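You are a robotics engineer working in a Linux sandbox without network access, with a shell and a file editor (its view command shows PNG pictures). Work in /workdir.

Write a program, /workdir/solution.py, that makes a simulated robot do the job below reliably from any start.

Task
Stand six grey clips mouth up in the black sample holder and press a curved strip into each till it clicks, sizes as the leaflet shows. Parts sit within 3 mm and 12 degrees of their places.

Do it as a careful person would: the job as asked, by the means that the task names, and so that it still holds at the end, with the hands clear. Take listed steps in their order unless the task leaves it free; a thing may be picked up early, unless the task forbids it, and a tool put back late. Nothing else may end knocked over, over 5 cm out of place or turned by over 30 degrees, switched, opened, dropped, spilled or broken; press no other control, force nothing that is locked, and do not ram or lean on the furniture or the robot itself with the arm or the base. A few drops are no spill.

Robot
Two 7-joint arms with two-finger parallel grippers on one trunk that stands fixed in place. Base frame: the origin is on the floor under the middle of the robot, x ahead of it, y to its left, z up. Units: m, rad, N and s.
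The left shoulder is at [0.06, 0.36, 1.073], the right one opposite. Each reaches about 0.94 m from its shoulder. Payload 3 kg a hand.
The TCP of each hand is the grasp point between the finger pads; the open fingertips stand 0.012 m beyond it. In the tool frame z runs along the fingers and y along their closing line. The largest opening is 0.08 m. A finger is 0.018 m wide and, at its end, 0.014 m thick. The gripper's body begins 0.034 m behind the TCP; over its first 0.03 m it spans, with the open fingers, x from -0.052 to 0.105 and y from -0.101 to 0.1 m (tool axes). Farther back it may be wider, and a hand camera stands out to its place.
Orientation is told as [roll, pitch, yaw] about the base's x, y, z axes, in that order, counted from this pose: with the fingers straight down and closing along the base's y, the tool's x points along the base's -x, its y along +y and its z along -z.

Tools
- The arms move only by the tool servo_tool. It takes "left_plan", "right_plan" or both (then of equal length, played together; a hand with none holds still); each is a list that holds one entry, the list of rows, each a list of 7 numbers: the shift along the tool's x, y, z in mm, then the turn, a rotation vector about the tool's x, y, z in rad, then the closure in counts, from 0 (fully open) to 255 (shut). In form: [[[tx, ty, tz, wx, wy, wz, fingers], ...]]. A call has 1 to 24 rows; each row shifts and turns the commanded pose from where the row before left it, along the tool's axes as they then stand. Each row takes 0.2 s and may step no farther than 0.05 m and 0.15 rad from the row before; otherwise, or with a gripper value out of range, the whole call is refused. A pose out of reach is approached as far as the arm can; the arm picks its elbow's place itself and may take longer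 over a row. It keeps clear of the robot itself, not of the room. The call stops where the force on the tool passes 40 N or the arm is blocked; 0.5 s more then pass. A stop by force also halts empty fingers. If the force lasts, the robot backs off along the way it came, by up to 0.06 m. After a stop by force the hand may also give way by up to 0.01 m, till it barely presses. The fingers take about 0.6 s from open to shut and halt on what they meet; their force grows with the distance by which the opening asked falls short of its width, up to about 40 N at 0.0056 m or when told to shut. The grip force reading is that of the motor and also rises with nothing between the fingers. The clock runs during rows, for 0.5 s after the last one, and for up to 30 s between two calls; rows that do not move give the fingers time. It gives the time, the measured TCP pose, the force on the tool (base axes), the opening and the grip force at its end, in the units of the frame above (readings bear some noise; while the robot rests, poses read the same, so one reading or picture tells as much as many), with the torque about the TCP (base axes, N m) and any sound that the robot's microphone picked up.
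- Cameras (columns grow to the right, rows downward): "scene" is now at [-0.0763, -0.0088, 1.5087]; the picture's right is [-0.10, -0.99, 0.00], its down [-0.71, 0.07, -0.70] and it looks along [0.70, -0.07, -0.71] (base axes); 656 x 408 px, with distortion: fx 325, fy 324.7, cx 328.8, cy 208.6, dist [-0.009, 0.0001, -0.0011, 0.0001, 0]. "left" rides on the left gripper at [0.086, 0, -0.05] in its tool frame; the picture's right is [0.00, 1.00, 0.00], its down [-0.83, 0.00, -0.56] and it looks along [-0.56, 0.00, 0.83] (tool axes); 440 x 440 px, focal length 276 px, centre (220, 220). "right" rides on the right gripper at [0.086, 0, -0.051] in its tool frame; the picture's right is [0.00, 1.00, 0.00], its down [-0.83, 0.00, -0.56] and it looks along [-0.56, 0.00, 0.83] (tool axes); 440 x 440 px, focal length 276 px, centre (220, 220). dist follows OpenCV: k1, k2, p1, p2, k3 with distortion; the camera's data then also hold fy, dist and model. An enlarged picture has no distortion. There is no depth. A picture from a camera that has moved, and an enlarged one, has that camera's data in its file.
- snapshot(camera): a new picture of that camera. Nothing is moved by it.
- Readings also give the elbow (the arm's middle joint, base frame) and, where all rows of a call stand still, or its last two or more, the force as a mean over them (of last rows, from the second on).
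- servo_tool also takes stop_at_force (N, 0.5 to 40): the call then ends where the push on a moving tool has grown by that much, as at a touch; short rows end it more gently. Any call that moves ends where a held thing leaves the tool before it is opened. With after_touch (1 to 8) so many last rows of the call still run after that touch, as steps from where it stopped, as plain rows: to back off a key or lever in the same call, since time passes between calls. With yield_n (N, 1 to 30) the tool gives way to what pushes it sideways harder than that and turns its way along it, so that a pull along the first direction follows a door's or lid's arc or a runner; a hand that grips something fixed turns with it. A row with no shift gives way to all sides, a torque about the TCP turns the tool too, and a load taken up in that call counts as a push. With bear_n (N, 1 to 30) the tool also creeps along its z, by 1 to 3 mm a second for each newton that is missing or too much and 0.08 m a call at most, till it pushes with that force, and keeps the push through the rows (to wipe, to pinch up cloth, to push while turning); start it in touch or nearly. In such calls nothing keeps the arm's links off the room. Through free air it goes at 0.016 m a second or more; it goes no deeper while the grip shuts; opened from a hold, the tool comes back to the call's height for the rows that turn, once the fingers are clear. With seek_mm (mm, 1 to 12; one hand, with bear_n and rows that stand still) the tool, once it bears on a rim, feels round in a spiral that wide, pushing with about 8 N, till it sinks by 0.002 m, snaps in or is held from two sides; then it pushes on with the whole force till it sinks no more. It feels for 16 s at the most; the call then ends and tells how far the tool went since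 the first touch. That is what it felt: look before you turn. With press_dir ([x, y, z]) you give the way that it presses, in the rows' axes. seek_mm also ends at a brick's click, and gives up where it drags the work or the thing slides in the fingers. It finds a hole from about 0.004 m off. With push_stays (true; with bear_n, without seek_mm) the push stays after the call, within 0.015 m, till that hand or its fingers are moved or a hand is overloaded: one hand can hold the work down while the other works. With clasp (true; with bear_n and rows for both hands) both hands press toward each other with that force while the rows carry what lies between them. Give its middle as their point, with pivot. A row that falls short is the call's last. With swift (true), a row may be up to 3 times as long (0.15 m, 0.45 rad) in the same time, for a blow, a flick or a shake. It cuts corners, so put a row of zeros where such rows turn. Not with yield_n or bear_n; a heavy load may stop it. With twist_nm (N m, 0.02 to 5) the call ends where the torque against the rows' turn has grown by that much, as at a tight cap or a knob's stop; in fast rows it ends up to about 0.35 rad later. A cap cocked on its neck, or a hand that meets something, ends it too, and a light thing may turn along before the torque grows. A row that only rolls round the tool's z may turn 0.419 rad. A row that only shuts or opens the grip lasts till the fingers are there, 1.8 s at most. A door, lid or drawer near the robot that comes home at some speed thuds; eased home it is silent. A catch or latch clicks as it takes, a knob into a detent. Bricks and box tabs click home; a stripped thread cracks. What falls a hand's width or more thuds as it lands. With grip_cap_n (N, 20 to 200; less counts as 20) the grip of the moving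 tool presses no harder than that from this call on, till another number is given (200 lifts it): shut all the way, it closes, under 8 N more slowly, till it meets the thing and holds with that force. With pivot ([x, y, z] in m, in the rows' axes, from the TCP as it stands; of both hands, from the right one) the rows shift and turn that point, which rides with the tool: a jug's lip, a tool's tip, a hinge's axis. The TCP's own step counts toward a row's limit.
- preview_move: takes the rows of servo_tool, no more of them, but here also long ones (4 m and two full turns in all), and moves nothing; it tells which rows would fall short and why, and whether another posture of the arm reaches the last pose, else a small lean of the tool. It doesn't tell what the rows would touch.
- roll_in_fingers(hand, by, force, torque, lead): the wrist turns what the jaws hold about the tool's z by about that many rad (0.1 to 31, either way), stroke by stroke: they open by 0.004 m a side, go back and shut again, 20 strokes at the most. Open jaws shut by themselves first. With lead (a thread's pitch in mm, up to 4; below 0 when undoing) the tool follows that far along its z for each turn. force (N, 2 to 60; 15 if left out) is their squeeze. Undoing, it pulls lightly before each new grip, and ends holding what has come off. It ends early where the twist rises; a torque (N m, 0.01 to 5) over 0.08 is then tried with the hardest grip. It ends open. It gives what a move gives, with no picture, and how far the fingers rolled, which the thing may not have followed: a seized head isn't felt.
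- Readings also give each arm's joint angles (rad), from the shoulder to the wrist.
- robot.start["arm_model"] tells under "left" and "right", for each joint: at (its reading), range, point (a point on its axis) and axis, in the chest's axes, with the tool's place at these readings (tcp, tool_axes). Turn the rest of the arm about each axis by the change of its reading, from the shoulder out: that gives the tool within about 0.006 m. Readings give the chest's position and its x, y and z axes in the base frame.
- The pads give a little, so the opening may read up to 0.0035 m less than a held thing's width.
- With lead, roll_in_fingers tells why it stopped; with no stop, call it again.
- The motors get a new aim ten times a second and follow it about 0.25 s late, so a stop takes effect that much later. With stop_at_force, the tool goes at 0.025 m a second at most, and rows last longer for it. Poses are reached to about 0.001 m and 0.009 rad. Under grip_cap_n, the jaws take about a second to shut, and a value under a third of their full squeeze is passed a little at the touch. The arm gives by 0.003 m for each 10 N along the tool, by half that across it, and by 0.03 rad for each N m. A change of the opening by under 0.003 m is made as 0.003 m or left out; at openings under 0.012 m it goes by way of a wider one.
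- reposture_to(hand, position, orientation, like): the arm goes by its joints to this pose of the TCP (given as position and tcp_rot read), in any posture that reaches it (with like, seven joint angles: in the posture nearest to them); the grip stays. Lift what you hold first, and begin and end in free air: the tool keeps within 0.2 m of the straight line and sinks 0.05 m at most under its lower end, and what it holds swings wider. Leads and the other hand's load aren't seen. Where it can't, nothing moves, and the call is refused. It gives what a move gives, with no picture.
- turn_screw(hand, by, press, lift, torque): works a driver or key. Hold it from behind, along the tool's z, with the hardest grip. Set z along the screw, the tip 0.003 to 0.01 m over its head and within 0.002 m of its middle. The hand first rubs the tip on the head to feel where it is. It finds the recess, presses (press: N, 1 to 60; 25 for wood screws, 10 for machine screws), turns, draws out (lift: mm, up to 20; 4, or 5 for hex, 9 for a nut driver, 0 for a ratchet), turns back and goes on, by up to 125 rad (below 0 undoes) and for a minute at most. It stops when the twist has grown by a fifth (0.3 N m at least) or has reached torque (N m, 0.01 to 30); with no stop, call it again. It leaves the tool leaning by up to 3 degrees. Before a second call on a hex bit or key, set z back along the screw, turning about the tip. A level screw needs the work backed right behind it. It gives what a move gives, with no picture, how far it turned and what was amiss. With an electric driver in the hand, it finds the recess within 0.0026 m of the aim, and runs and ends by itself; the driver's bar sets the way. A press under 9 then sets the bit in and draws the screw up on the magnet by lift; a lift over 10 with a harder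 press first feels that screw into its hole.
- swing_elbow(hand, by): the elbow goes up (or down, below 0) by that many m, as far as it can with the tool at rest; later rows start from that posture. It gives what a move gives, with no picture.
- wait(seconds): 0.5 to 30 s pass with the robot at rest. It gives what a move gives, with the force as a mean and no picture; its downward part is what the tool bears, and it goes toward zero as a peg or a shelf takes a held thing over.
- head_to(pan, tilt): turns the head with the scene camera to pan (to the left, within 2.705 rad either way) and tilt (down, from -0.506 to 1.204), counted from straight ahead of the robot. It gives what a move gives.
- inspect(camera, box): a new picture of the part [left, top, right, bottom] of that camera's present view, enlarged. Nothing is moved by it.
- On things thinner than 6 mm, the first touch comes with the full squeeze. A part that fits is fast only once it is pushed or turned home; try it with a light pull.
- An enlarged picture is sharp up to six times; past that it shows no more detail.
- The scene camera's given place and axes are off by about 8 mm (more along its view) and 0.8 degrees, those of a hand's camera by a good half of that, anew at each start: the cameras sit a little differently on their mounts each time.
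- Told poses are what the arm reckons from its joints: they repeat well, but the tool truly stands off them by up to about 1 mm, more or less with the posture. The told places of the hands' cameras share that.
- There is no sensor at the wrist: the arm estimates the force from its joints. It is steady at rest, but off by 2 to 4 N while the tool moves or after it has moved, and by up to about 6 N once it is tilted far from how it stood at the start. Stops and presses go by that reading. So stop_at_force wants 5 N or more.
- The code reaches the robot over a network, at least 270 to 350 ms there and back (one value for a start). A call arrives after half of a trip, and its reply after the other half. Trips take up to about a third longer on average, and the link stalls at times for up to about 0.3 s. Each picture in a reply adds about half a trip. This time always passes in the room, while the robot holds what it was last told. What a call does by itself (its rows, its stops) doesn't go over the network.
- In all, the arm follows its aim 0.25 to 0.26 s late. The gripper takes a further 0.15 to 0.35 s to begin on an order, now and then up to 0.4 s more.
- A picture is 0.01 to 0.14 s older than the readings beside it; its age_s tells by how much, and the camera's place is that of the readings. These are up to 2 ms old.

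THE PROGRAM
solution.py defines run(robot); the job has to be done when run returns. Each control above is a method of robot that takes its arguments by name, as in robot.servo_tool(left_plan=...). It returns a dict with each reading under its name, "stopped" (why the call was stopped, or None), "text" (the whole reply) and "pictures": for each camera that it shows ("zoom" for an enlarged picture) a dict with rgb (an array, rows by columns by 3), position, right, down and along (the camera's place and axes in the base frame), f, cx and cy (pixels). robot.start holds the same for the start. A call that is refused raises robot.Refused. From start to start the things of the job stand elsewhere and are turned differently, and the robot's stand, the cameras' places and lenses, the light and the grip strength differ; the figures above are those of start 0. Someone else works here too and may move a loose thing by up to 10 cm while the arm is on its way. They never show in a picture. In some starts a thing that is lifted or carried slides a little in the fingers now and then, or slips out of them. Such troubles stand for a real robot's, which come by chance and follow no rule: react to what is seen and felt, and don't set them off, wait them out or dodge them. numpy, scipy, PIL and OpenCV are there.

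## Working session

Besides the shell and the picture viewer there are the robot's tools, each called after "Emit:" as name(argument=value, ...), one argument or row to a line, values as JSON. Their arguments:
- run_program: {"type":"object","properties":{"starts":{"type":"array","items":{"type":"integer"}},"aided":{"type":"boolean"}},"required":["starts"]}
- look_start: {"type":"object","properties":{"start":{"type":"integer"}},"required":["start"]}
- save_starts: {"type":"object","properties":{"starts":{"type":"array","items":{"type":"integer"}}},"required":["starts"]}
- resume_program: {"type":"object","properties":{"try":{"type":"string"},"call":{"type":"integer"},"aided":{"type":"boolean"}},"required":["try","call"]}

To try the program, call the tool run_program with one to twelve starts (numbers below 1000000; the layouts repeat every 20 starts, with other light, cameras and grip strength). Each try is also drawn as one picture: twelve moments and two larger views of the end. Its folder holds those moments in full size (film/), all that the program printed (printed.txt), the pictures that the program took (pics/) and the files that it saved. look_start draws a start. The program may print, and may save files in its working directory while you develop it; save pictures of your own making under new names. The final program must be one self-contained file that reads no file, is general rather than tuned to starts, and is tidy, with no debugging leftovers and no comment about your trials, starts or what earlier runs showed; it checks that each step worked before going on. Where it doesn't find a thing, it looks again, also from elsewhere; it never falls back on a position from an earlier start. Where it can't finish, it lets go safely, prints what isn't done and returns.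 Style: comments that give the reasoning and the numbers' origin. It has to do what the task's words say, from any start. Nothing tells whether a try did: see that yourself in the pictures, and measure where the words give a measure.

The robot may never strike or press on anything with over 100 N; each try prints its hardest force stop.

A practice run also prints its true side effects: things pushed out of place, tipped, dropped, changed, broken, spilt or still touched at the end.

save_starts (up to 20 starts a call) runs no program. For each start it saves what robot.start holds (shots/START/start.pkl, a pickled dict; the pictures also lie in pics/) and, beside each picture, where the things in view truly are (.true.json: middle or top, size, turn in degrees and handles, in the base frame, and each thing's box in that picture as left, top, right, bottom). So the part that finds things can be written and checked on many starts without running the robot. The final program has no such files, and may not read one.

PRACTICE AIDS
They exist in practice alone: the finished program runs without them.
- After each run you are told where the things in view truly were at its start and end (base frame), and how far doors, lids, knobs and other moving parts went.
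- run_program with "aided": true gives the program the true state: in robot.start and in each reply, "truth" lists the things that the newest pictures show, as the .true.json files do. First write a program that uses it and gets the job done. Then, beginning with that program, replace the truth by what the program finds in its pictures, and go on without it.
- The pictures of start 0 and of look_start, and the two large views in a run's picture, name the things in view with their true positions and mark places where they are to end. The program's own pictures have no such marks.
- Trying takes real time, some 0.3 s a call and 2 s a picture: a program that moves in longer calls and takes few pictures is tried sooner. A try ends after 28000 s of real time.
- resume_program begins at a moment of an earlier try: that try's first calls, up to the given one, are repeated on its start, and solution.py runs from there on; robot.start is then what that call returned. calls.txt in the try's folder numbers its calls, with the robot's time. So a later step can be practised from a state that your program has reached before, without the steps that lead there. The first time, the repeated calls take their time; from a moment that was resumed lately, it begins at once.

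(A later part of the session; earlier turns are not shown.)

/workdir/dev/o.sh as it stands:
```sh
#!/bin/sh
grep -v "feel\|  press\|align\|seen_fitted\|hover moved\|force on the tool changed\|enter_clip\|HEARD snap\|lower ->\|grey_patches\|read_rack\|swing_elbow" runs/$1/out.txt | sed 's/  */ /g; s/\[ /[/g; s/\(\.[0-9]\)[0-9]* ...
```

```bash
cd /workdir; dev/o.sh 052_start99 200 | grep -v "read_row\|STEP\|SEEK\|carry\|sank" | head -70; grep SHORT runs/052_start99/out.txt
```

```text
 814.5 next_move -> medium strip at [541.2 -254.3 748.4] up=[0.8 0. -0.5 ] yaw=90 slack 0.0: w=46.2 pick [546.4 -254.6 755.8 -0.2 44. 0. ] to [485.0 20.6 748.7 -0.2 -46. 0. ] (0.7s)
 828.0 STOP right [546.3 -254.5 756. ] [-3.5 0.2 4.6] the force on the tool passed its limit at 40 N (the readings are
 829.5 opening 0.0 for 46.2
 829.5 SETBACK the medium strip has slipped q 0.9
 857.6 examine -> [529.3 -256.7 744.8] => medium strip at [529.9 -256.2 749.0] up=[0.7 0. -0.6] yaw=55 q=0.9/177 rival 0 n=2 (1.9s)
 857.6 next_move -> medium strip at [529.9 -256.2 749.0] up=[0.7 0. -0.6] yaw=55 slack 1.5: w=46.2 pick [529.5 -253.4 761.4 148.8 43.5 11.5] to [479.9 46.1 745.4 -0.2 -46. -0. ] (1.3s)
 878.2 opening 0.3 for 46.2
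 878.2 SETBACK the medium strip has slipped q 1.0
 886.3 opening 0.6 for 46.2
 886.3 SETBACK the medium strip has slipped q 1.0
 918.1 examine -> [541.4 -247.4 744.8] => medium strip at [541.5 -246.4 748.9 ] up=[0.7 0.0 -0.6] yaw=-96 q=0.8/120 rival 84 n=2 (2.2s)
 918.1 next_move -> medium strip at [541.5 -246.4 748.9 ] up=[0.7 0.0 -0.6] yaw=-96 slack 3.0: w=46.2 pick [543.6 -248.1 760.1 -3.2 43.9 9.3] to [481.1 46.1 745.6 -0.2 -46. -0. ] (1.1s)
 935.7 pick -> q=1.0 [541.9 -246.8 748.9 ] w=45.2 dev [0.6 0. -0.4 0. -0.4 0. ]
 939.8 STOP right [484.4 29.7 780.9] [-1.3 -0.4 -1.2] : the held thing left the tool; the commanded pose is now the mea
 939.8 SETBACK the right arm was stopped: stopped in row 15 (right hand): the held thing left the tool; the commanded pose is now the measured one q 1.0
 968.4 examine -> [552.1 72.3 744.8] => medium strip at [552.1 72.6 749.0] up=[0.7 -0. -0.6] yaw=3 q=0.9/170 rival 99 n=2 (2.3s)
 968.4 next_move -> medium strip at [552.1 72.6 749.0] up=[0.7 -0. -0.6] yaw=3 slack 4.5: w=7.4 pick [542.2 72.1 755.6 182.8 -10.1 -0.0] to [551.9 40.1 753.2 -30.2 0. 0. ] (1.2s)
 987.3 pick -> q=0.9 [552.1 71.0 749.0] w=6.7 dev [-0.0 0. -0.0 0. 0.1 0. ]
1004.6 next_move -> medium strip at [542.5 45.6 748.4] up=[0.8 0. -0.5 ] yaw=150 slack 4.5: w=46.2 pick [544.8 49.1 754.7 59.7 44. 0. ] to [486.2 45.6 747.7 -0.2 -46. 0. ] (0.1s)
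1014.0 SHORT by [-1.3 -1.1 3.4 0.3 -0.3 0.0] want [545.7 48.8 770.5 58.8 46.5 0. ] [0.7, 1.4, -0.0, 0.4, -0.1, 2.0, -0.2]
1014.0 SETBACK the right arm does not get to its place q 0.7
1014.0 OFF [544.4 47.7 774. 59.1 46.1 0.0] want [545.7 48.8 770.5 58.8 46.5 0. ] [0.7, 1.4, -0.0, 0.4, -0.1, 2.0, -0.2] 54.5 l's z of: [2.4, -3.3] chest position: [-0.0, -0.0, 1.0] chest axes: [[1.0, 
1043.1 examine -> [541.6 46.3 744.8] => medium strip at [541.4 45.7 749.0] up=[0.9 0. -0.2] yaw=151 q=0.9/171 rival 78 n=2 lean (19.9s)
1043.1 next_move -> medium strip at [541.4 45.7 749.0] up=[0.9 0. -0.2] yaw=151 slack 4.5: w=7.4 pick [532.7 50.5 757.2 -28.9 17.8 0. ] to [532.0 51.7 753.2 -30.2 0. 0. ] (1.6s)
1077.7 pick -> q=0.8 [542.6 45.6 749.0] w=6.7 dev [0.1 0. 0.0 0. -0.3 0. ]
1090.3 next_move -> medium strip at [542.5 45.6 748.4] up=[0.8 0. -0.5 ] yaw=150 slack 4.5: w=46.2 pick [544.8 49.1 754.7 59.7 44. 0. ] to [486.2 45.6 747.7 -0.2 -46. 0. ] (0.1s)
1105.6 pick -> q=0.9 [539.9 45.0 748.4] w=44.4 dev [0.0 0. -0.6 0. -0.3 0. ]
1123.0 next_move -> medium strip at [492.5 45.8 743.5] up=[0. 1. 0.] yaw=150 slack 4.5: w=46.2 pick [493.7 45.5 754.0 -0.2 44. 0. ] to [482.0 45.6 743.5 -0.2 -46. -0. ] (0.2s)
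1135.2 pick -> q=0.7 [488.0 48.6 743.5] w=44.9 dev [0.5 0. -0.9 -0. 0.0 0. ]
1151.1 next_move -> medium strip at [492.5 45.8 742.3] up=[-0.8 0. 0.5 ] yaw=90 slack 4.5: w=7.4 pick [492.5 48.8 754.2 89.7 43.7 -0. ] to GOAL (0.0s)
1157.1 SETBACK the medium strip is no longer where it was q 0.3
1193.3 examine -> [485.4 46.3 744.8] => medium strip at [491.8 42.7 743.5] up=[-0. -1. -0.] yaw=21 q=0.9/165 rival 0 n=2 (2.0s)
1193.3 next_move -> medium strip at [491.8 42.7 743.5] up=[-0. -1. -0.] yaw=21 slack 4.5: w=46.2 pick [490.5 42.6 754.0 170.6 44. 0. ] to [482.0 46.1 743.5 -0.2 -46. 0. ] (1.9s)
1211.4 pick -> q=0.8 [492.2 41.5 743.5] w=45.2 dev [0.8 0. -0.6 0. -0.2 -0. ]
1213.8 STOP right [489. 42.3 767.9] [-1.6 -2. -1.9] the held thing left the tool; the commanded pose is now the meas
1213.8 SETBACK the right arm was stopped: stopped in row 6 (right hand): the held thing left the tool; the commanded pose is now the measured one q 0.8
1245.0 examine -> [507.5 49.8 744.8] => medium strip at [496.5 37.9 743.5] up=[-0. -1. -0.] yaw=-15 q=0.9/162 rival 0 n=2 (2.2s)
1245.0 next_move -> medium strip at [496.5 37.9 743.5] up=[-0. -1. -0.] yaw=-15 slack 4.5: w=46.2 pick [495.4 38.6 754.0 134.3 44. 0. ] to [482.0 46.1 743.5 -0.2 -46. 0. ] (1.8s)
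1262.9 pick -> q=0.8 [496.3 34.7 743.5] w=45.2 dev [0.6 -0. -0.6 -0. 0.0 -0. ]
1282.6 next_move -> medium strip at [492.5 45.8 742.3] up=[-0.8 0. 0.5 ] yaw=-90 slack 4.5: w=7.4 pick [492.5 43.5 755.0 -90.2 35.7 -0. ] to GOAL (0.0s)
1297.1 pick -> q=0.9 [492.6 45.4 742.3] w=6.7 dev [0.5 0. 0.2 0. 0.0 0. ]
1324.3 press_home -> True F=[-1.5 -2. 9.7] foot z 1.7 (0.0s)
1328.6 next_move -> long strip at [722.4 -116.7 770. ] up=[-0.0 -0. 1. ] yaw=0 slack 0.0: w=7.4 pick [707.7 -116.8 773.6 0.1 3. -0. ] to GOAL (0.0s)
1343.4 pick -> q=0.9 [723.4 -117.7 770. ] w=7.2 dev [0.7 0. -0.2 0. 0.2 0. ]
1345.5 INJECT drop from [17.3 -43.7 32.4]
1347.2 HEARD thud
1348.7 SETBACK injected q 0.9
1376.2 examine -> [645.7 -147.9 744.8] => long strip at [645.4 -150.7 747.2] up=[-0.8 0. 0.5] yaw=-5 q=0.8/195 rival 163 n=2 (2.1s)
1376.2 next_move -> long strip at [645.4 -150.7 747.2] up=[-0.8 0. 0.5] yaw=-5 slack 1.5: w=7.4 pick [649.2 -151.1 759.7 -4.9 7.9 0.0] to [568.2 -254.4 756.3 -0.2 0. -0. ] (1.1s)
1395.6 pick -> q=0.8 [646.4 -150.2 747.2] w=6.7 dev [-0.5 0. 0.1 0. 0.3 0. ]
1410.0 next_move -> long strip at [566.2 -254.4 743.4] up=[-0.7 0. 0.6] yaw=-0 slack 1.5: w=7.4 pick [558.7 -254.4 757.8 -0.2 41.7 0. ] to GOAL (0.0s)
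1421.0 pick -> q=0.9 [566.6 -255.5 743.4] w=7.0 dev [0.4 0. 0.7 0. 0.0 0. ]
1440.0 press_home -> True F=[-0.8 -0.5 0.8] foot z 1.9 (0.0s)
1444.9 next_move -> long strip at [722.1 -8.7 769.9] up=[-0.0 -0. 1. ] yaw=0 slack 0.0: w=7.4 pick [706.5 -8.8 774.4 0.1 -5. -0. ] to GOAL (0.1s)
1458.9 pick -> q=0.9 [723.3 -9.4 769.9] w=7.0 dev [-0.0 0. -0.0 0. 0.4 0. ]
1460.9 INJECT drop from [65.1 45.0 53.9]
1463.9 SETBACK injected q 0.9
1493.8 examine -> [664.1 -118.5 744.8] => long strip at [654.1 -108.4 753.3 ] up=[0.7 -0. -0.6] yaw=-50 q=0.8/140 rival 63 n=2 (2.4s)
1493.8 next_move -> long strip at [654.1 -108.4 753.3 ] up=[0.7 -0. -0.6] yaw=-50 slack 1.5: NONE (0.0s)
1493.8 next_move -> long strip at [654.1 -108.4 753.3 ] up=[0.7 -0. -0.6] yaw=-50 slack 0: NONE (0.0s)
1493.8 nudge_for -> long strip at [654.1 -108.4 753.3 ] up=[0.7 -0. -0.6] yaw=-50 (array([668.3, -90.9, 755.3, 0. , 12. , 0. ]), array([668.3, -108.9, 755.3, 0. , 12. , 0. ])) (5.5s)
1514.3 nudge -> [669. -109.5 790.6 0.1 12.0 -0.2] (0.0s)
1514.3 SETBACK no long strip is found that the hand can take q 0.6/47 rival 0 n=2
1540.7 examine -> [662.7 -120.7 744.8] => long strip at [654.9 -109.5 753.3 ] up=[0.7 -0. -0.6] yaw=-56 q=0.8/150 rival 84 n=2 (2.4s)
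1540.7 next_move -> long strip at [654.9 -109.5 753.3 ] up=[0.7 -0. -0.6] yaw=-56 slack 3.0: NONE (0.0s)
1540.7 next_move -> long strip at [654.9 -109.5 753.3 ] up=[0.7 -0. -0.6] yaw=-56 slack 0: NONE (0.0s)
1540.7 nudge_for -> long strip at [654.9 -109.5 753.3 ] up=[0.7 -0. -0.6] yaw=-56 (array([666.1, -104.9, 756.8, 30. , 0. , 0. ]), array([675.1, -120.5, 756.8, 30. , 0. , 0. ])) (4.9s)
1559.1 nudge -> [675.7 -121.1 791.9 30.0 0.1 0. ] (0.0s)
1559.1 SETBACK no long strip is found that the hand can take q 0.7/84 rival 0 n=2
1586.4 examine -> [660.1 -115.3 744.8] => long strip at [658.6 -115.1 753.3 ] up=[0.7 -0. -0.6] yaw=-59 q=0.8/169 rival 62 n=2 (2.5s)
1014.0 SHORT by [-1.3  -1.1   3.47  0.31 -0.38  0.09] want [545.7   48.8  770.53  58.83  46.56   0.  ] [0.782, 1.468, -0.038, 0.431, -0.171, 2.023, -0.281]
```

```bash
cd /workdir; dev/o.sh 052_start99 220 | awk '$1>1560' | grep "nudge_for\|pick\|SHORT\|Trace" | cut -c1-220
```

```text
1586.4 nudge_for -> long strip at [658.6 -115.1 753.3 ] up=[0.7 -0. -0.6] yaw=-59 (array([666.8, -158.5, 755.3, 0. , 12. , 0. ]), array([666.8, -140.5, 755.3, 0. , 12. , 0. ])) (2.0s)
1642.1 nudge_for -> long strip at [655.0 -104.8 753.3 ] up=[0.7 -0. -0.6] yaw=-39 (array([669.2, -86.1, 755.3, 0. , 12. , 0. ]), array([669.2, -104.1, 755.3, 0. , 12. , 0. ])) (2.0s)
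1708.3 nudge_for -> long strip at [654.1 -105.9 753.3 ] up=[0.7 -0. -0.6] yaw=-49 (array([668.3, -88.2, 755.3, 0. , 12. , 0. ]), array([668.3, -106.2, 755.3, 0. , 12. , 0. ])) (3.5s)
1776.0 nudge_for -> long strip at [654.8 -107.7 753.2] up=[0.8 0.0 -0.5] yaw=-57 (array([668.9, -95.4, 756.8, 60. , 0. , 0. ]), array([659.9, -111.0, 756.8, 60. , 0. , 0. ])) (4.0s)
1826.2 nudge_for -> long strip at [653.3 -109.4 753.3 ] up=[0.7 -0. -0.6] yaw=-66 (array([667.5, -153.9, 755.3, 0. , 12. , 0. ]), array([667.5, -135.9, 755.3, 0. , 12. , 0. ])) (6.2s)
1877.9 nudge_for -> long strip at [649.2 -97.0 753.3 ] up=[0.7 0. -0.6] yaw=-48 (array([669.4 , -137.9, 755.3, 0. , 12. , 0. ]), array([669.4 , -119.9, 755.3, 0. , 12. , 0. ])) (3.8s)
1924.4 nudge_for -> long strip at [647.9 -84.8 753.3 ] up=[0.7 0. -0.6] yaw=-42 (array([651.0, -110.7, 757.8, 30. , 12. , 0. ]), array([666.6, -101.7, 757.8, 30. , 12. , 0. ])) (2.9s)
1990.6 nudge_for -> long strip at [651.0 -85.1 753.3 ] up=[0.7 -0. -0.6] yaw=-18 (array([668.2, -113.4, 755.3, 0. , 12. , 0. ]), array([668.2, -95.4, 755.3, 0. , 12. , 0. ])) (1.5s)
2062.6 nudge_for -> long strip at [653.4 -80.9 753.3 ] up=[0.7 -0. -0.6] yaw=11 (array([667.6, -56.3, 755.3, 0. , 12. , 0. ]), array([667.6, -74.3, 755.3, 0. , 12. , 0. ])) (1.3s)
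```

```bash
cd /workdir; ls; ls src dev; wc -l src/*; cat mk.sh; python3 dev/lint.py
```

```text
dev
mk.sh
old
pics
runs
shots
solution.py
src
start0
t1.py
t2.py
dev:
cal14.pkl
cases.pkl
clipx.pkl
dbg.py
e1.py
e10.py
e11.py
e12.py
e13.py
e2.py
e3.py
e4.py
e5.py
e6.py
e7.py
e8.py
e9.py
fk.py
ik.py
lane.py
lib0.py
lib1.py
lint.py
m1.py
m10.py
m11.py
m12.py
m13.py
m14.py
m15.py
m16.py
m2.py
m3.py
m4.py
m5.py
m6.py
m7.py
m8.py
m9.py
mc.py
mont.py
o.sh
off.py
p_lean.py
p_strip.py
res.py
show.py
sub.py
sum.sh
t1.py
t2.py
t3.py
v1.py
v10.py
v11.py
v12.py
v13.py
v14.py
v15.py
v16.py
v17.py
v18.py
v19.py
v2.py
v20.py
v3.py
v4.py
v5.py
v6.py
v7.py
v8.py
v9.py
vis0.py
wrap.py
x0.npy
x_drop.py
x_moving.py
x_reach.py
x_strips.py

src:
a_geometry.py
b_shapes.py
c_vision.py
d_arm.py
e_bench.py
f_worker.py
g_survey.py
h_plan.py
i_job.py
  161 src/a_geometry.py
  176 src/b_shapes.py
  236 src/c_vision.py
  178 src/d_arm.py
  216 src/e_bench.py
  196 src/f_worker.py
  164 src/g_survey.py
  176 src/h_plan.py
  274 src/i_job.py
 1777 total
#!/bin/sh
cd /workdir; cat src/[a-z]_*.py dev/dbg.py dev/wrap.py $@ > solution.py; python3 -c "import ast;ast.parse(open('solution.py').read())"; python3 -m pyflakes solution.py 2>/dev/null | head
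unused ['_', 'run']
undefined set()
blank lines before ----||def pose(position=(0, 0, 0), rotat
blank lines before ----||def boxes(*spans):|    """The soli
1778 lines
```

```bash
cd /workdir; cat src/a_*.py src/b_*.py src/c_*.py
```

```text
"""Stand six clips in the sample holder and press a curved strip into each.

The right arm does the work. The head camera finds the mat; the hand camera finds the holder, the racks and the
parts, by fitting their edges in enlarged pictures. The parts go together with half a millimetre of play or less,
which is under the arm's and the camera's errors. So a held part is measured against its socket in one picture,
its height is taken by touch, and the last bit of the way is felt.

Each step is checked by the grip's width, by a picture or by the click. After a setback the parts are looked for
anew, and one that has fallen over is tipped back by quarter turns.

Lengths are in mm, angles in degrees and forces in N. Frames are told in the robot's base frame.
"""

import collections
import contextlib
import copy
import heapq
import itertools

import cv2
import numpy as np
from scipy.spatial.transform import Rotation

UP = np.array([0.0, 0.0, 1.0])


class Setback(Exception):
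    """A step has not worked. It may work after a fresh look."""


# ---------------------------------------------------------------------------
# Poses: 4 x 4 matrices
# ---------------------------------------------------------------------------

def pose(position=(0, 0, 0), rotation=np.eye(3)):
    frame = np.eye(4)
    frame[:3, :3], frame[:3, 3] = rotation, position
    return frame


def turn(x=0.0, y=0.0, z=0.0):
    """The rotation matrix of a rotation vector in degrees."""
    return cv2.Rodrigues(np.radians(np.array([x, y, z], float)))[0]


def inverse(frame):
    return pose(-frame[:3, 3] @ frame[:3, :3], frame[:3, :3].T)


def apply(frame, points):
    return np.asarray(points, float) @ frame[:3, :3].T + frame[:3, 3]


def nudged(frame, change):
    """The frame shifted along and turned about its own axes by six numbers."""
    return frame @ pose(change[:3], turn(*change[3:]))


def turned(frame, pivot, angles):
    """The frame turned about a point by a rotation vector, both in its own axes."""
    return frame @ pose(pivot, turn(*angles)) @ pose(-pivot)


def raised(frame, height):
    return pose(height * UP) @ frame


def difference(frame, other):
    """The six numbers that nudge frame onto other."""
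    change = inverse(frame) @ other
    return np.r_[change[:3, 3], Rotation.from_matrix(change[:3, :3]).as_rotvec(degrees=True)]


def angle_between(frame, other):
    return np.linalg.norm(difference(frame, other)[3:])


def unit(vectors):
    return vectors / np.maximum(np.linalg.norm(vectors, axis=-1, keepdims=True), 1e-9)


def heading(vector):
    return np.degrees(np.arctan2(vector[1], vector[0]))


def wrapped(angle):
    return (angle + 180) % 360 - 180


def robust_solve(residuals, start, spread, noise, rounds=3):
    """Gauss-Newton with Cauchy weights, so that stray edges hardly count. The spread ties each unknown to zero."""
    values, spread = np.array(start, float), np.asarray(spread, float)
    steps = np.eye(len(values)) * 0.01
    for _ in range(rounds):
        errors = residuals(values)
        slopes = np.column_stack([(residuals(values + step) - errors) / 0.01 for step in steps])
        scale = max(noise, 1.5 * np.median(abs(errors)))  # the median's estimate of a standard deviation
        weighted = slopes.T / (scale ** 2 + errors ** 2)
        values -= np.linalg.solve(weighted @ slopes + np.diag(spread ** -2),
                                  weighted @ errors + values / spread ** 2)
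    return values


# ---------------------------------------------------------------------------
# Solids: arrays of boxes, each box as its middle and three half edges
# ---------------------------------------------------------------------------

def boxes(*spans):
    """The solid of boxes that span (x0, x1, y0, y1, z0, z1)."""
    limits = np.array(spans, float).reshape(-1, 3, 2)
    halves = abs(limits[..., 1] - limits[..., 0]) / 2
    return np.concatenate([limits.mean(2)[:, None], halves[:, :, None] * np.eye(3)], axis=1)


NOTHING = boxes()


def placed(frame, solid):
    moved = solid @ frame[:3, :3].T
    moved[:, 0] += frame[:3, 3]
    return moved


def grown(solid, margin):
    return np.concatenate([solid[:, :1], solid[:, 1:] + margin * unit(solid[:, 1:])], axis=1)


def corners(solid):
    return solid[:, :1] + np.array(list(itertools.product((-1, 1), repeat=3))) @ solid[:, 1:]


def box_coordinates(points, solid):
    """Each point in each box's own measure, which runs from -1 to 1 inside the box. The axes are [xyz, box, point]."""
    scaled = (solid[:, 1:] / (solid[:, 1:] ** 2).sum(2, keepdims=True)).transpose(1, 0, 2)
    return scaled @ points.T - (scaled * solid[:, 0]).sum(2, keepdims=True)


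def inside(points, solid):
    return (abs(box_coordinates(points, solid)) < 1).all(0).any(0)


def in_sight(points, eye, solid):
    """Which points are seen from the eye past the solid (the slab test). Grazing it by 0.03 mm hides nothing."""
    start = box_coordinates(points, solid).astype(np.float32)
    slowness = 1 / (box_coordinates(eye[None], solid).astype(np.float32) - start + np.float32(1e-9))
    centre, half = -start * slowness, abs(slowness)
    crossed = np.minimum((centre + half).min(0), 1) - np.maximum((centre - half).max(0), 0)
    return crossed.max(0, initial=0) * np.linalg.norm(eye - points, axis=1) < 0.03


def clearance(one, other, enough=12.0):
    """The least gap between two solids, up to enough, by their separating axes; it errs on the low side."""
    apart = abs(one[:, None, 0] - other[:, 0]) - abs(one[:, None, 1:]).sum(2) - abs(other[:, 1:]).sum(1)
    near, close = np.nonzero(apart.max(2) < enough)
    a, b = one[near], other[close]
    crossed = np.cross(a[:, 1:, None], b[:, None, 1:]).reshape(-1, 9, 3)
    axes = unit(np.concatenate([a[:, 1:], b[:, 1:], crossed], axis=1))
    spans = abs(np.concatenate([a[:, :1] - b[:, :1], a[:, 1:], b[:, 1:]], axis=1) @ axes.transpose(0, 2, 1))
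    return (spans[:, 0] - spans[:, 1:].sum(1)).max(1).min(initial=enough)


# ---------------------------------------------------------------------------
# The things' shapes, measured in enlarged pictures from several sides
# ---------------------------------------------------------------------------

# A way to grip a part: the closing line, the width, points (one per square mm) that the pads can press on,
# how far up from the fingertips the hold must reach, and the squeeze. A strip is pushed home by the pads' friction,
# so that takes the full squeeze; from end to end it would spring out under more than the gripper's least.
Pinch = collections.namedtuple('Pinch', 'line width touch depth squeeze', defaults=[2.0, 40])

CLIP_LEAN = 10  # a clip has 1 mm of play in its socket, so a strip's weight can tilt it this far


class Shape:
    """Points and tangents along a thing's edges, and the solid that it fills."""

    def __init__(self, points, tangents, solid=NOTHING):
        self.points, self.tangents, self.solid, self.hull = points, tangents, solid, solid
        self.middle = (points.min(0) + points.max(0)) / 2
        self.radius = np.linalg.norm(points - self.middle, axis=1).max()

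    def edges(self, eye):
        seen = in_sight(self.points, eye, self.solid)
        return self.points[seen], self.tangents[seen]


def along_lines(lines, spacing):
    """Points and tangents along the (start, end) lines."""
    points, tangents = [], []
    for start, end in np.array(lines, float):
        count = max(1, int(np.linalg.norm(end - start) / spacing))
        points.append(start + np.outer((np.arange(count) + 0.5) / count, end - start))
        tangents.append(np.tile(unit(end - start), (count, 1)))
    return np.vstack(points), np.vstack(tangents)


def box_edges(spacing, *spans):
    """Points, tangents and solid of boxes put together. An edge has one or three quarters round it filled."""
    solid, signs = boxes(*spans), list(itertools.product((-1, 1), repeat=2))
    lines = []
    for box, axis, (a, b) in itertools.product(solid, range(3), signs):
        half, second, third = np.roll(box[1:], axis, axis=0)
        lines.append(box[0] + a * second + b * third + [-half, half])
    points, tangents = along_lines(lines, spacing)
    filled = sum(inside(points + 0.07 * (a * np.roll(tangents, 1, 1) + b * np.roll(tangents, 2, 1)), solid)
                 for a, b in signs)
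    return points[filled % 2 == 1], tangents[filled % 2 == 1], solid


def mirrored(*spans):
    return [span for x0, x1, *rest in spans for span in ((x0, x1, *rest), (-x1, -x0, *rest))]


class ClipShape(Shape):
    """The origin is under the foot, x runs along the clip, z up to its mouth; the slotted face looks to -y.

    Clips and strips both have:
      pinches     the ways to grip it; the first is the one to fit it with
      grip_point  where the pads sit for that
      free_foot   how much must stay bare under the fingers: the socket's or the clip's height, and a gap
      twist       how far it may turn between the pads
      rests       (quarter turns still needed, side up) for each way in which it can lie
      fall        how far it may be let fall onto a rest
      flips       the turns after which it looks nearly the same
    """

    name, size = 'clip', np.array([14.4, 4.4, 13.9])
    grip_point, free_foot, twist, fall = np.array([0, 0, 13.5]), 7.3, 20, 0.0
    rests = [(0, UP), *[(1, side * axis) for axis in np.eye(3)[:2] for side in (-1, 1)], (2, -UP)]
    flips = [turn(y=quarters) @ turn(z=half) for quarters in range(0, 360, 90) for half in (0, 180)][1:]

    def __init__(self):
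        super().__init__(*box_edges(
            0.5,
            *mirrored((5.87, 7.2, -2.2, 2.2, 0, 13.9),           # end posts
                      (3.85, 4.6, -1.72, 1.72, 0.55, 13.35),     # guides of the strip
                      (4.6, 5.87, -1.63, 1.63, 0.17, 1.43),      # bridges between them
                      (4.6, 5.87, -1.63, 1.63, 12.47, 13.73),
                      (2.17, 3.85, -1.72, -0.95, 1.94, 11.96)),  # outer ribs
            (-1.23, 1.23, -1.72, -0.95, 1.94, 11.96),            # middle rib
            (-3.85, 3.85, -1.72, -0.95, 11.96, 13.22),           # bars over and under the slots
            (-3.85, 3.85, -1.72, -0.95, 0.68, 1.94),
            (-3.85, 3.85, -0.95, 1.72, 0.68, 1.46),              # floor
            (-3.85, 3.85, 0.95, 1.72, 4.7, 9.77)))               # band across the back
        self.hull = boxes((-7.2, 7.2, -2.2, 2.2, 0, 13.9))
        cells = np.mgrid[-6.5:7, -1.5:2, 0.45:13.9].reshape(3, -1).T
        self.pinches = [Pinch(-axis, width, np.unique(cells + np.outer((self.middle - cells) @ axis, axis), axis=0))
                        for axis, width in zip(np.eye(3), self.size)]


class StripShape(Shape):
    """A straight foot and an arc. The origin is at the foot's end, z runs up it, the arc bends to +x.

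    Lying with its arch up, it can be gripped for fitting at once. Lying on its arch, the pads reach below it
    once it is turned, so it has to fall the last bit.
    """

    WIDTH, THICKNESS, STRAIGHT, BEVEL = 7.4, 1.2, 12.0, 0.3
    grip_point, free_foot, twist, fall = np.array([2.2, 0, 22.0]), 15.8, 0, 10.0

    def __init__(self, name, bend_radius, sweep):
        self.name, self.bend_radius = name, bend_radius
        self.length = self.STRAIGHT + bend_radius * np.radians(sweep)
        middle, tangent, normal = self.profile((np.arange(8) + 0.5) / 8 * self.length)
        side = np.array([0.0, 1.0, 0.0])
        across = np.tile(side * self.WIDTH / 2, (8, 1))
        super().__init__(np.vstack([middle + across, middle - across]), np.vstack([tangent, tangent]),
                         np.stack([middle, normal * self.THICKNESS / 2, across, tangent * self.length / 16], 1))
        line = self.profile(np.linspace(0, self.length, int(2 * self.length)))[0]
        chord, bulge = line[-1], np.cross(unit(line[-1]), side)
        # By its edges; or, once it has fallen on an edge, from end to end or by its faces. There the arc spans
        # the flat pad (9 mm to each side), and the height of that span adds to the width.
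        spine, bow = np.outer(np.linspace(-3.6, 3.6, 24), side), 9 ** 2 / (2 * bend_radius)
        points, _, normals = self.profile(np.arange(self.STRAIGHT + 3, self.length, 7))
        self.pinches = [Pinch(side, self.WIDTH, line),
                        Pinch(unit(chord), np.linalg.norm(chord) + 0.8, chord / 2 + spine, 4.0, 20),
                        Pinch(np.array([1.0, 0, 0]), self.THICKNESS, np.mgrid[0:1, -3:4, 0.5:12].reshape(3, -1).T),
                        *[Pinch(normal, self.THICKNESS + bow, point - normal * bow / 2 + spine, 4.0)
                          for point, normal in zip(points, normals)]]
        self.rests = [(0, bulge), (1, side), (1, -side), (2, -bulge)]
        self.flips = [turn(*180 * bulge)]
        # The room under it, once it is fitted and perhaps leans over with its clip.
        pieces = np.vstack([corners(placed(pose(rotation=turn(y=lean)), self.solid)) for lean in (0, CLIP_LEAN)])
        self.eaves = boxes(*[(low[0], high[0], low[1], high[1], -10, low[2] + self.THICKNESS)
                             for low, high in zip(pieces.min(1), pieces.max(1))])

    def profile(self, lengths):
        """The middle line's points, tangents and outward normals at lengths from the foot."""
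        bend = np.maximum(lengths - self.STRAIGHT, 0) / self.bend_radius
        sin, cos, zero = np.sin(bend), np.cos(bend), np.zeros_like(bend)
        rise = np.minimum(lengths, self.STRAIGHT) + self.bend_radius * sin
        return np.c_[self.bend_radius * (1 - cos), zero, rise], np.c_[sin, zero, cos], np.c_[-cos, zero, sin]

    def edges(self, eye):
        """The outline from the eye: the outermost corners of each cross section and of both ends."""
        half_width, half_thick, across = self.WIDTH / 2, self.THICKNESS / 2, np.array([0.0, 1.0, 0.0])
        middle, tangent, normal = self.profile(np.arange(0.6, self.length - 0.5, 0.5))
        corners = np.array([(a * (half_width - cut), b * (half_thick - self.BEVEL + cut))
                            for a in (-1, 1) for b in (-1, 1) for cut in (0, self.BEVEL)])
        section = corners[None, :, :1] * across + corners[None, :, 1:] * normal[:, None]
        sideways = np.einsum('ijk,ik->ij', section, np.cross(tangent, eye - middle))
        rows = np.arange(len(middle))
        points = [middle + section[rows, pick(sideways, axis=1)] for pick in (np.argmin, np.argmax)]
        tangents = [tangent, tangent]
        for end, way, face, outward in zip(*self.profile(np.array([0, self.length])), (-1, 1)):
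            side = -np.sign((eye - end) @ face) * np.sign((eye - end) @ way * outward)
            points.append(end + side * half_thick * face + np.outer(np.linspace(-2.8, 2.8, 16), across))
            tangents.append(np.tile(across, (16, 1)))
        return np.vstack(points), np.vstack(tangents)


CLIP = ClipShape()
STRIPS = [StripShape('short strip', 22.5, 66), StripShape('medium strip', 27.7, 80),
          StripShape('long strip', 33.8, 98)]
SHAPES = [CLIP, *STRIPS]

# Holder and racks: the origin is on top of the plate amid the row of six, y runs along the row.
# The holder has a tab at each end, and its hull takes in the screw heads on them.
ROW = 90.0 - 36.0 * np.arange(6)
HOLDER_HEIGHT, RACK_HEIGHT, SOCKET_HEIGHT = 8.0, 6.0, 5.8
SOCKETS = [(-5.6, 5.6, y - 10.6, y + 10.6, 0, SOCKET_HEIGHT) for y in ROW]
SOCKET = Shape(*box_edges(0.7, (-5.6, 5.6, -10.6, 10.6, 0, SOCKET_HEIGHT)))
HOLDER = Shape(*box_edges(2.0, (-25.5, 19.5, -116, 116, -HOLDER_HEIGHT, 0), *SOCKETS,
                          (-12, 12, 116, 139, -HOLDER_HEIGHT, -4), (-12, 12, -139, -116, -HOLDER_HEIGHT, -4)))
HOLDER.hull = np.vstack([HOLDER.solid, boxes((-4.7, 4.7, 124, 134, -4, 0), (-4.7, 4.7, -134, -124, -4, 0))])
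CLIP_RACK = Shape(*box_edges(2.0, (-12, 12, -108, 108, -RACK_HEIGHT, 0), *SOCKETS))
STRIP_RACK = Shape(*box_edges(2.0, (-14, 14, -108.5, 108.5, -RACK_HEIGHT, 0),
                              *[(-4, 4, y - 7.3, y + 7.3, 0, 7) for y in ROW]))


def resting(shape, up, spot):
    """The frame of a part that rests on the spot with this side up."""
    rotation = Rotation.align_vectors([UP], [up])[0].as_matrix()
    middle = rotation @ shape.middle
    return pose(spot - [middle[0], middle[1], (corners(shape.hull) @ up).min()], rotation)


# ---------------------------------------------------------------------------
# Pictures, and fitting shapes to their edges
# ---------------------------------------------------------------------------

GAMMA = 2.6  # undoing this tone curve puts a blurred edge's steepest point on the true edge

# A fit's support is the share of its edge points that the pictures show: about 0.85 on a thing, 0.25 by chance.
GLIMPSED = 0.45  # enough for a part that is expected there, in one picture and in the fingers' shade
SEEN = 0.55      # halfway between chance and truth
FOUND = 0.65     # needed in a search, where many tries raise what chance can reach
SURE = 0.78      # further tries would not do much better

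Match = collections.namedtuple('Match', 'evidence support shape frame')


class Picture:
    """A picture and its camera's frame.

    blockers is the solid that may stand in its view. A search passes over what the solid known covers.
    """

    def __init__(self, shot, mount=np.zeros(6), blockers=NOTHING):
        axes = Rotation.from_matrix(np.column_stack([shot['right'], shot['down'], shot['along']]))
        self.told = pose(1000 * np.array(shot['position']), axes.as_matrix())
        self.frame = nudged(self.told, mount)
        self.focal, self.centre = shot['f'], np.array([shot['cx'], shot['cy']]) - 0.5
        self.rgb = np.asarray(shot['rgb'], np.float32)
        self.blockers, self.known, self.maps = blockers, NOTHING, {}

    @property
    def eye(self):
        return self.frame[:3, 3]

    def project(self, points, frame=None):
        local = apply(inverse(self.frame if frame is None else frame), points)
        return self.centre + self.focal * local[..., :2] / np.maximum(local[..., 2:], 1.0)

    def rays(self, pixels):
        flat = (np.asarray(pixels, float) - self.centre) / self.focal
        return np.concatenate([flat, np.ones_like(flat[..., :1])], -1) @ self.frame[:3, :3].T

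    def on_plane(self, pixels, height):
        """Where the pixels' rays meet the level plane at this height."""
        rays = self.rays(pixels)
        return self.eye + rays * (height - self.eye[2]) / rays[..., 2:]

    def contains(self, pixels, margin):
        return ((pixels >= margin) & (pixels < np.array(self.rgb.shape[1::-1]) - margin)).all(-1)

    def sample(self, pixels):
        pixels = pixels.astype(np.float32)
        return cv2.remap(self.rgb, pixels[..., 0], pixels[..., 1], cv2.INTER_CUBIC,
                         borderMode=cv2.BORDER_REPLICATE)

    def covered_by(self, solid):
        mask = np.zeros(self.rgb.shape[:2], np.uint8)
        for pixels in np.round(self.project(corners(solid))).astype(np.int32):
            cv2.fillConvexPoly(mask, cv2.convexHull(pixels), 1)
        return mask > 0

    def outline(self, shape, frame):
        """The shape's visible edge points (in its own frame), their pixels and the edges' normals there."""
        points, tangents = shape.edges(apply(inverse(frame), self.eye))
        world = apply(frame, points)
        pixels = self.project(world)
        seen = self.contains(pixels, 4) & in_sight(world, self.eye, self.blockers)
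        along = unit(self.project(apply(frame, points + 0.1 * tangents)) - pixels)
        return points[seen], pixels[seen], np.c_[-along[:, 1], along[:, 0]][seen]

    def find_edges(self, pixels, normals, reach):
        """The offset along each normal to the likeliest edge within reach, and its slope in grey levels a pixel."""
        if not len(pixels):
            return np.zeros(0), np.zeros(0)
        offsets = np.arange(-np.ceil(reach) - 2.5, np.ceil(reach) + 2.6, 0.5)
        line = pixels[:, None] + offsets[:, None] * normals[:, None]
        sideways = np.c_[-normals[:, 1], normals[:, 0]][:, None]
        profile = np.maximum(sum(self.sample(line + k * sideways) for k in (-1.5, -0.5, 0.5, 1.5)) / 4, 1)
        slope = np.linalg.norm(profile[:, 2:] - profile[:, :-2], axis=2) / np.sqrt(3)
        offsets, rows = offsets[1:-1], np.arange(len(pixels))[:, None]
        peak = (slope >= np.roll(slope, 1, 1)) & (slope >= np.roll(slope, -1, 1)) & (abs(offsets) <= reach)
        merit = peak * np.sqrt(slope) * np.exp(-(offsets / reach) ** 2)
        best = np.clip(np.argmax(merit, 1), 3, len(offsets) - 4)[:, None]
        # The edge's exact place is the centroid of the slope's crest in linear light.
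        light = (profile / 255) ** GAMMA
        crest = (light[:, 2:] - light[:, :-2])[rows, best + np.arange(-3, 4)]
        crest = (crest * crest[:, 3:4] / (light[rows, best + 1] + 0.01)).sum(2)
        crest = np.maximum(crest - 0.4 * crest.max(1, keepdims=True), 0) + 1e-12
        found = (crest * offsets[best + np.arange(-3, 4)]).sum(1) / crest.sum(1)
        return found, (slope * peak)[rows, best][:, 0]


def near_sight_line(solid, point, camera, radius):
    """Those boxes of the solid that can hide anything within radius of the point."""
    along = np.linspace(point, camera[:3, 3], 40)
    return solid[(abs(box_coordinates(along, grown(solid, radius + 5))) < 1).all(0).any(1)]


def blobs(mask):
    """The pixels (column, row) of each connected patch of the mask, largest first."""
    count, labels = cv2.connectedComponents(mask.astype(np.uint8))
    order = np.argsort(-np.bincount(labels.ravel(), minlength=count)[1:])[:40] + 1
    return [np.argwhere(labels == label)[:, ::-1] for label in order]


def opened(mask, size):
    """The mask without what is thinner than size pixels."""
    disc = cv2.getStructuringElement(cv2.MORPH_ELLIPSE, (size, size))
    return cv2.morphologyEx(mask.astype(np.uint8), cv2.MORPH_OPEN, disc) > 0


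def fit(shape, frame, pictures, spread, reaches=(6, 4, 2.5, 2)):
    """Move the shape from the frame onto the pictures' edges, looking for them within ever fewer pixels.

    The spread tells how far the frame may be off, along and about its own axes.
    """
    change = np.zeros(6)
    for reach in reaches:
        matches = []
        for picture in pictures:
            points, pixels, normals = picture.outline(shape, nudged(frame, change))
            offsets, slopes = picture.find_edges(pixels, normals, reach)
            good = slopes > 2.5  # grey levels a pixel: above the grain
            matches.append((picture, points[good], (pixels + offsets[:, None] * normals)[good], normals[good]))
        if sum(len(match[1]) for match in matches) < 12:
            break

        def residuals(values):
            place = nudged(frame, values)
            return np.concatenate([((picture.project(apply(place, points)) - found) * normals).sum(1)
                                   for picture, points, found, normals in matches])

        change = robust_solve(residuals, change, spread, 0.5, rounds=2)
    return nudged(frame, change)


def edge_hits(shape, frame, pictures):
    """For each of the shape's visible edge points, how surely (0 to 1) the pictures show it within a pixel."""
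    hits = []
    for picture in pictures:
        _, pixels, normals = picture.outline(shape, frame)
        offsets, slopes = picture.find_edges(pixels, normals, 2)
        hits.append(np.clip(slopes / 3 - 0.5, 0, 1) * (abs(offsets) < 1))
    return np.concatenate(hits)


def support(hits):
    """The share of hits; fewer than 20 points prove little."""
    return hits.sum() / max(len(hits), 20)


def evidence(hits):
    """Hits less misses, which ranks shapes that show more or fewer edges."""
    return (hits - SEEN).sum()


def edge_maps(picture, shrink):
    """Edge strength across each of eight directions. All that is well above the grain (3) counts alike."""
    if shrink not in picture.maps:
        small = cv2.GaussianBlur(cv2.resize(picture.rgb, None, fx=1 / shrink, fy=1 / shrink,
                                            interpolation=cv2.INTER_AREA), (0, 0), 0.6)
        dx, dy = (cv2.Sobel(small, -1, *order, scale=1 / 8) for order in ((1, 0), (0, 1)))
        across = np.array([np.sqrt(((dx * np.cos(angle) + dy * np.sin(angle)) ** 2).mean(2))
                           for angle in np.arange(8) * np.pi / 8], np.float32)
        along = np.roll(across, 4, axis=0)
        new = cv2.resize(np.float32(~picture.covered_by(picture.known)), small.shape[1::-1])
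        picture.maps[shrink] = new * (across ** 2 - along ** 2) / (across ** 2 + along ** 2 + 3.0 ** 2)
    return picture.maps[shrink]


def search(shape, frames, pictures, radius, shrink=2):
    """Slide each frame's outline over the pictures by up to radius mm. Gives the moved frames, best first.

    A frame goes where the pictures' lines of sight meet. With one picture it keeps its height.
    """
    middles = np.array([apply(frame, shape.middle) for frame in frames])
    scores, pulls = np.zeros(len(frames)), np.zeros((len(frames), 3))
    stiffness = np.tile(0.01 * np.outer(UP, UP), (len(frames), 1, 1))
    for picture in pictures:
        span = int(radius * picture.focal / np.linalg.norm(middles[0] - picture.eye) / shrink) + 1
        maps = np.pad(edge_maps(picture, shrink), ((0, 0), (span, span + 1), (span, span + 1)))
        windows = np.lib.stride_tricks.sliding_window_view(maps, (2 * span + 1,) * 2, axis=(1, 2))
        for index, (frame, middle) in enumerate(zip(frames, middles)):
            _, pixels, normals = picture.outline(shape, frame)
            column, row = np.round((pixels + 0.5) / shrink - 0.5).astype(int).T
            direction = np.round(np.arctan2(normals[:, 1], normals[:, 0]) * 8 / np.pi).astype(int) % 8
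            matches = windows[direction, row, column].sum(0) / np.sqrt(max(len(pixels), 20))
            shift = (np.array(np.unravel_index(np.argmax(matches), matches.shape))[::-1] - span) * shrink
            ray = unit(picture.rays(picture.project(middle) + shift))
            across = np.eye(3) - np.outer(ray, ray)
            scores[index] += matches.max()
            stiffness[index] += across
            pulls[index] += across @ (picture.eye - middle)
    moves = np.linalg.solve(stiffness, pulls[..., None])[..., 0]
    return [pose(moves[index]) @ frames[index] for index in np.argsort(-scores)]


def locate(shape, frames, pictures, radius, spread, tries=1, shrink=2):
    """Search from these frames and fit the best few. Gives the best one's support and frame."""
    fits = [fit(shape, frame, pictures, spread) for frame in search(shape, frames, pictures, radius, shrink)[:tries]]
    return max(((support(edge_hits(shape, frame, pictures)), frame) for frame in fits), key=lambda found: found[0])


def tied(picture, shape, frame, radius=3):
    """A copy of the picture, its camera shifted so that it shows the shape at this frame."""
    seen = fit(shape, search(shape, [frame], [picture], radius)[0], [picture], [2, 2, 2, 0.01, 0.01, 0.01], (5, 3, 2))
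    view = copy.copy(picture)
    view.frame = pose((frame - seen)[:3, 3]) @ picture.frame
    return view


def slid(frame, point, eye, rise):
    """The frame moved along the line of sight to a point, so that it rises by this much and looks the same."""
    return pose((point - eye) * rise / (point - eye)[2]) @ frame


def recognise(shape, frames, pictures, radius, slack, tries=1):
    """Like locate, for pictures from several stances, which the arm's error sets a mm or two apart.

    So each picture is tied to the shape, and only the turn (by about slack degrees) has to suit them all.
    Gives a Match for each try, at the mean of the places that the pictures tell.
    """
    ways = unit(np.array([way for way in itertools.product((0, -1, 1), repeat=3) if np.count_nonzero(way) != 2]))
    matches = []
    for frame in search(shape, frames, pictures, radius, shrink=3)[:tries]:
        for step in (0.9, 0.6, 0.4):  # fitting only catches a turn of under 5 degrees, so climb there first
            nearby = [turned(frame, shape.middle, step * slack * way) for way in ways]
            frame = search(shape, nearby, pictures, 3, shrink=3)[0]
        for reaches in ((8, 6, 4), (4, 2.5, 2)):
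            views = [tied(picture, shape, frame) for picture in pictures]
            frame = fit(shape, frame, views, [1, 1, 1, slack, slack, slack], reaches)
        hits = edge_hits(shape, frame, views)
        shift = np.mean([picture.eye - view.eye for picture, view in zip(pictures, views)], axis=0)
        matches.append(Match(evidence(hits), support(hits), shape, pose(shift) @ frame))
    return matches
```

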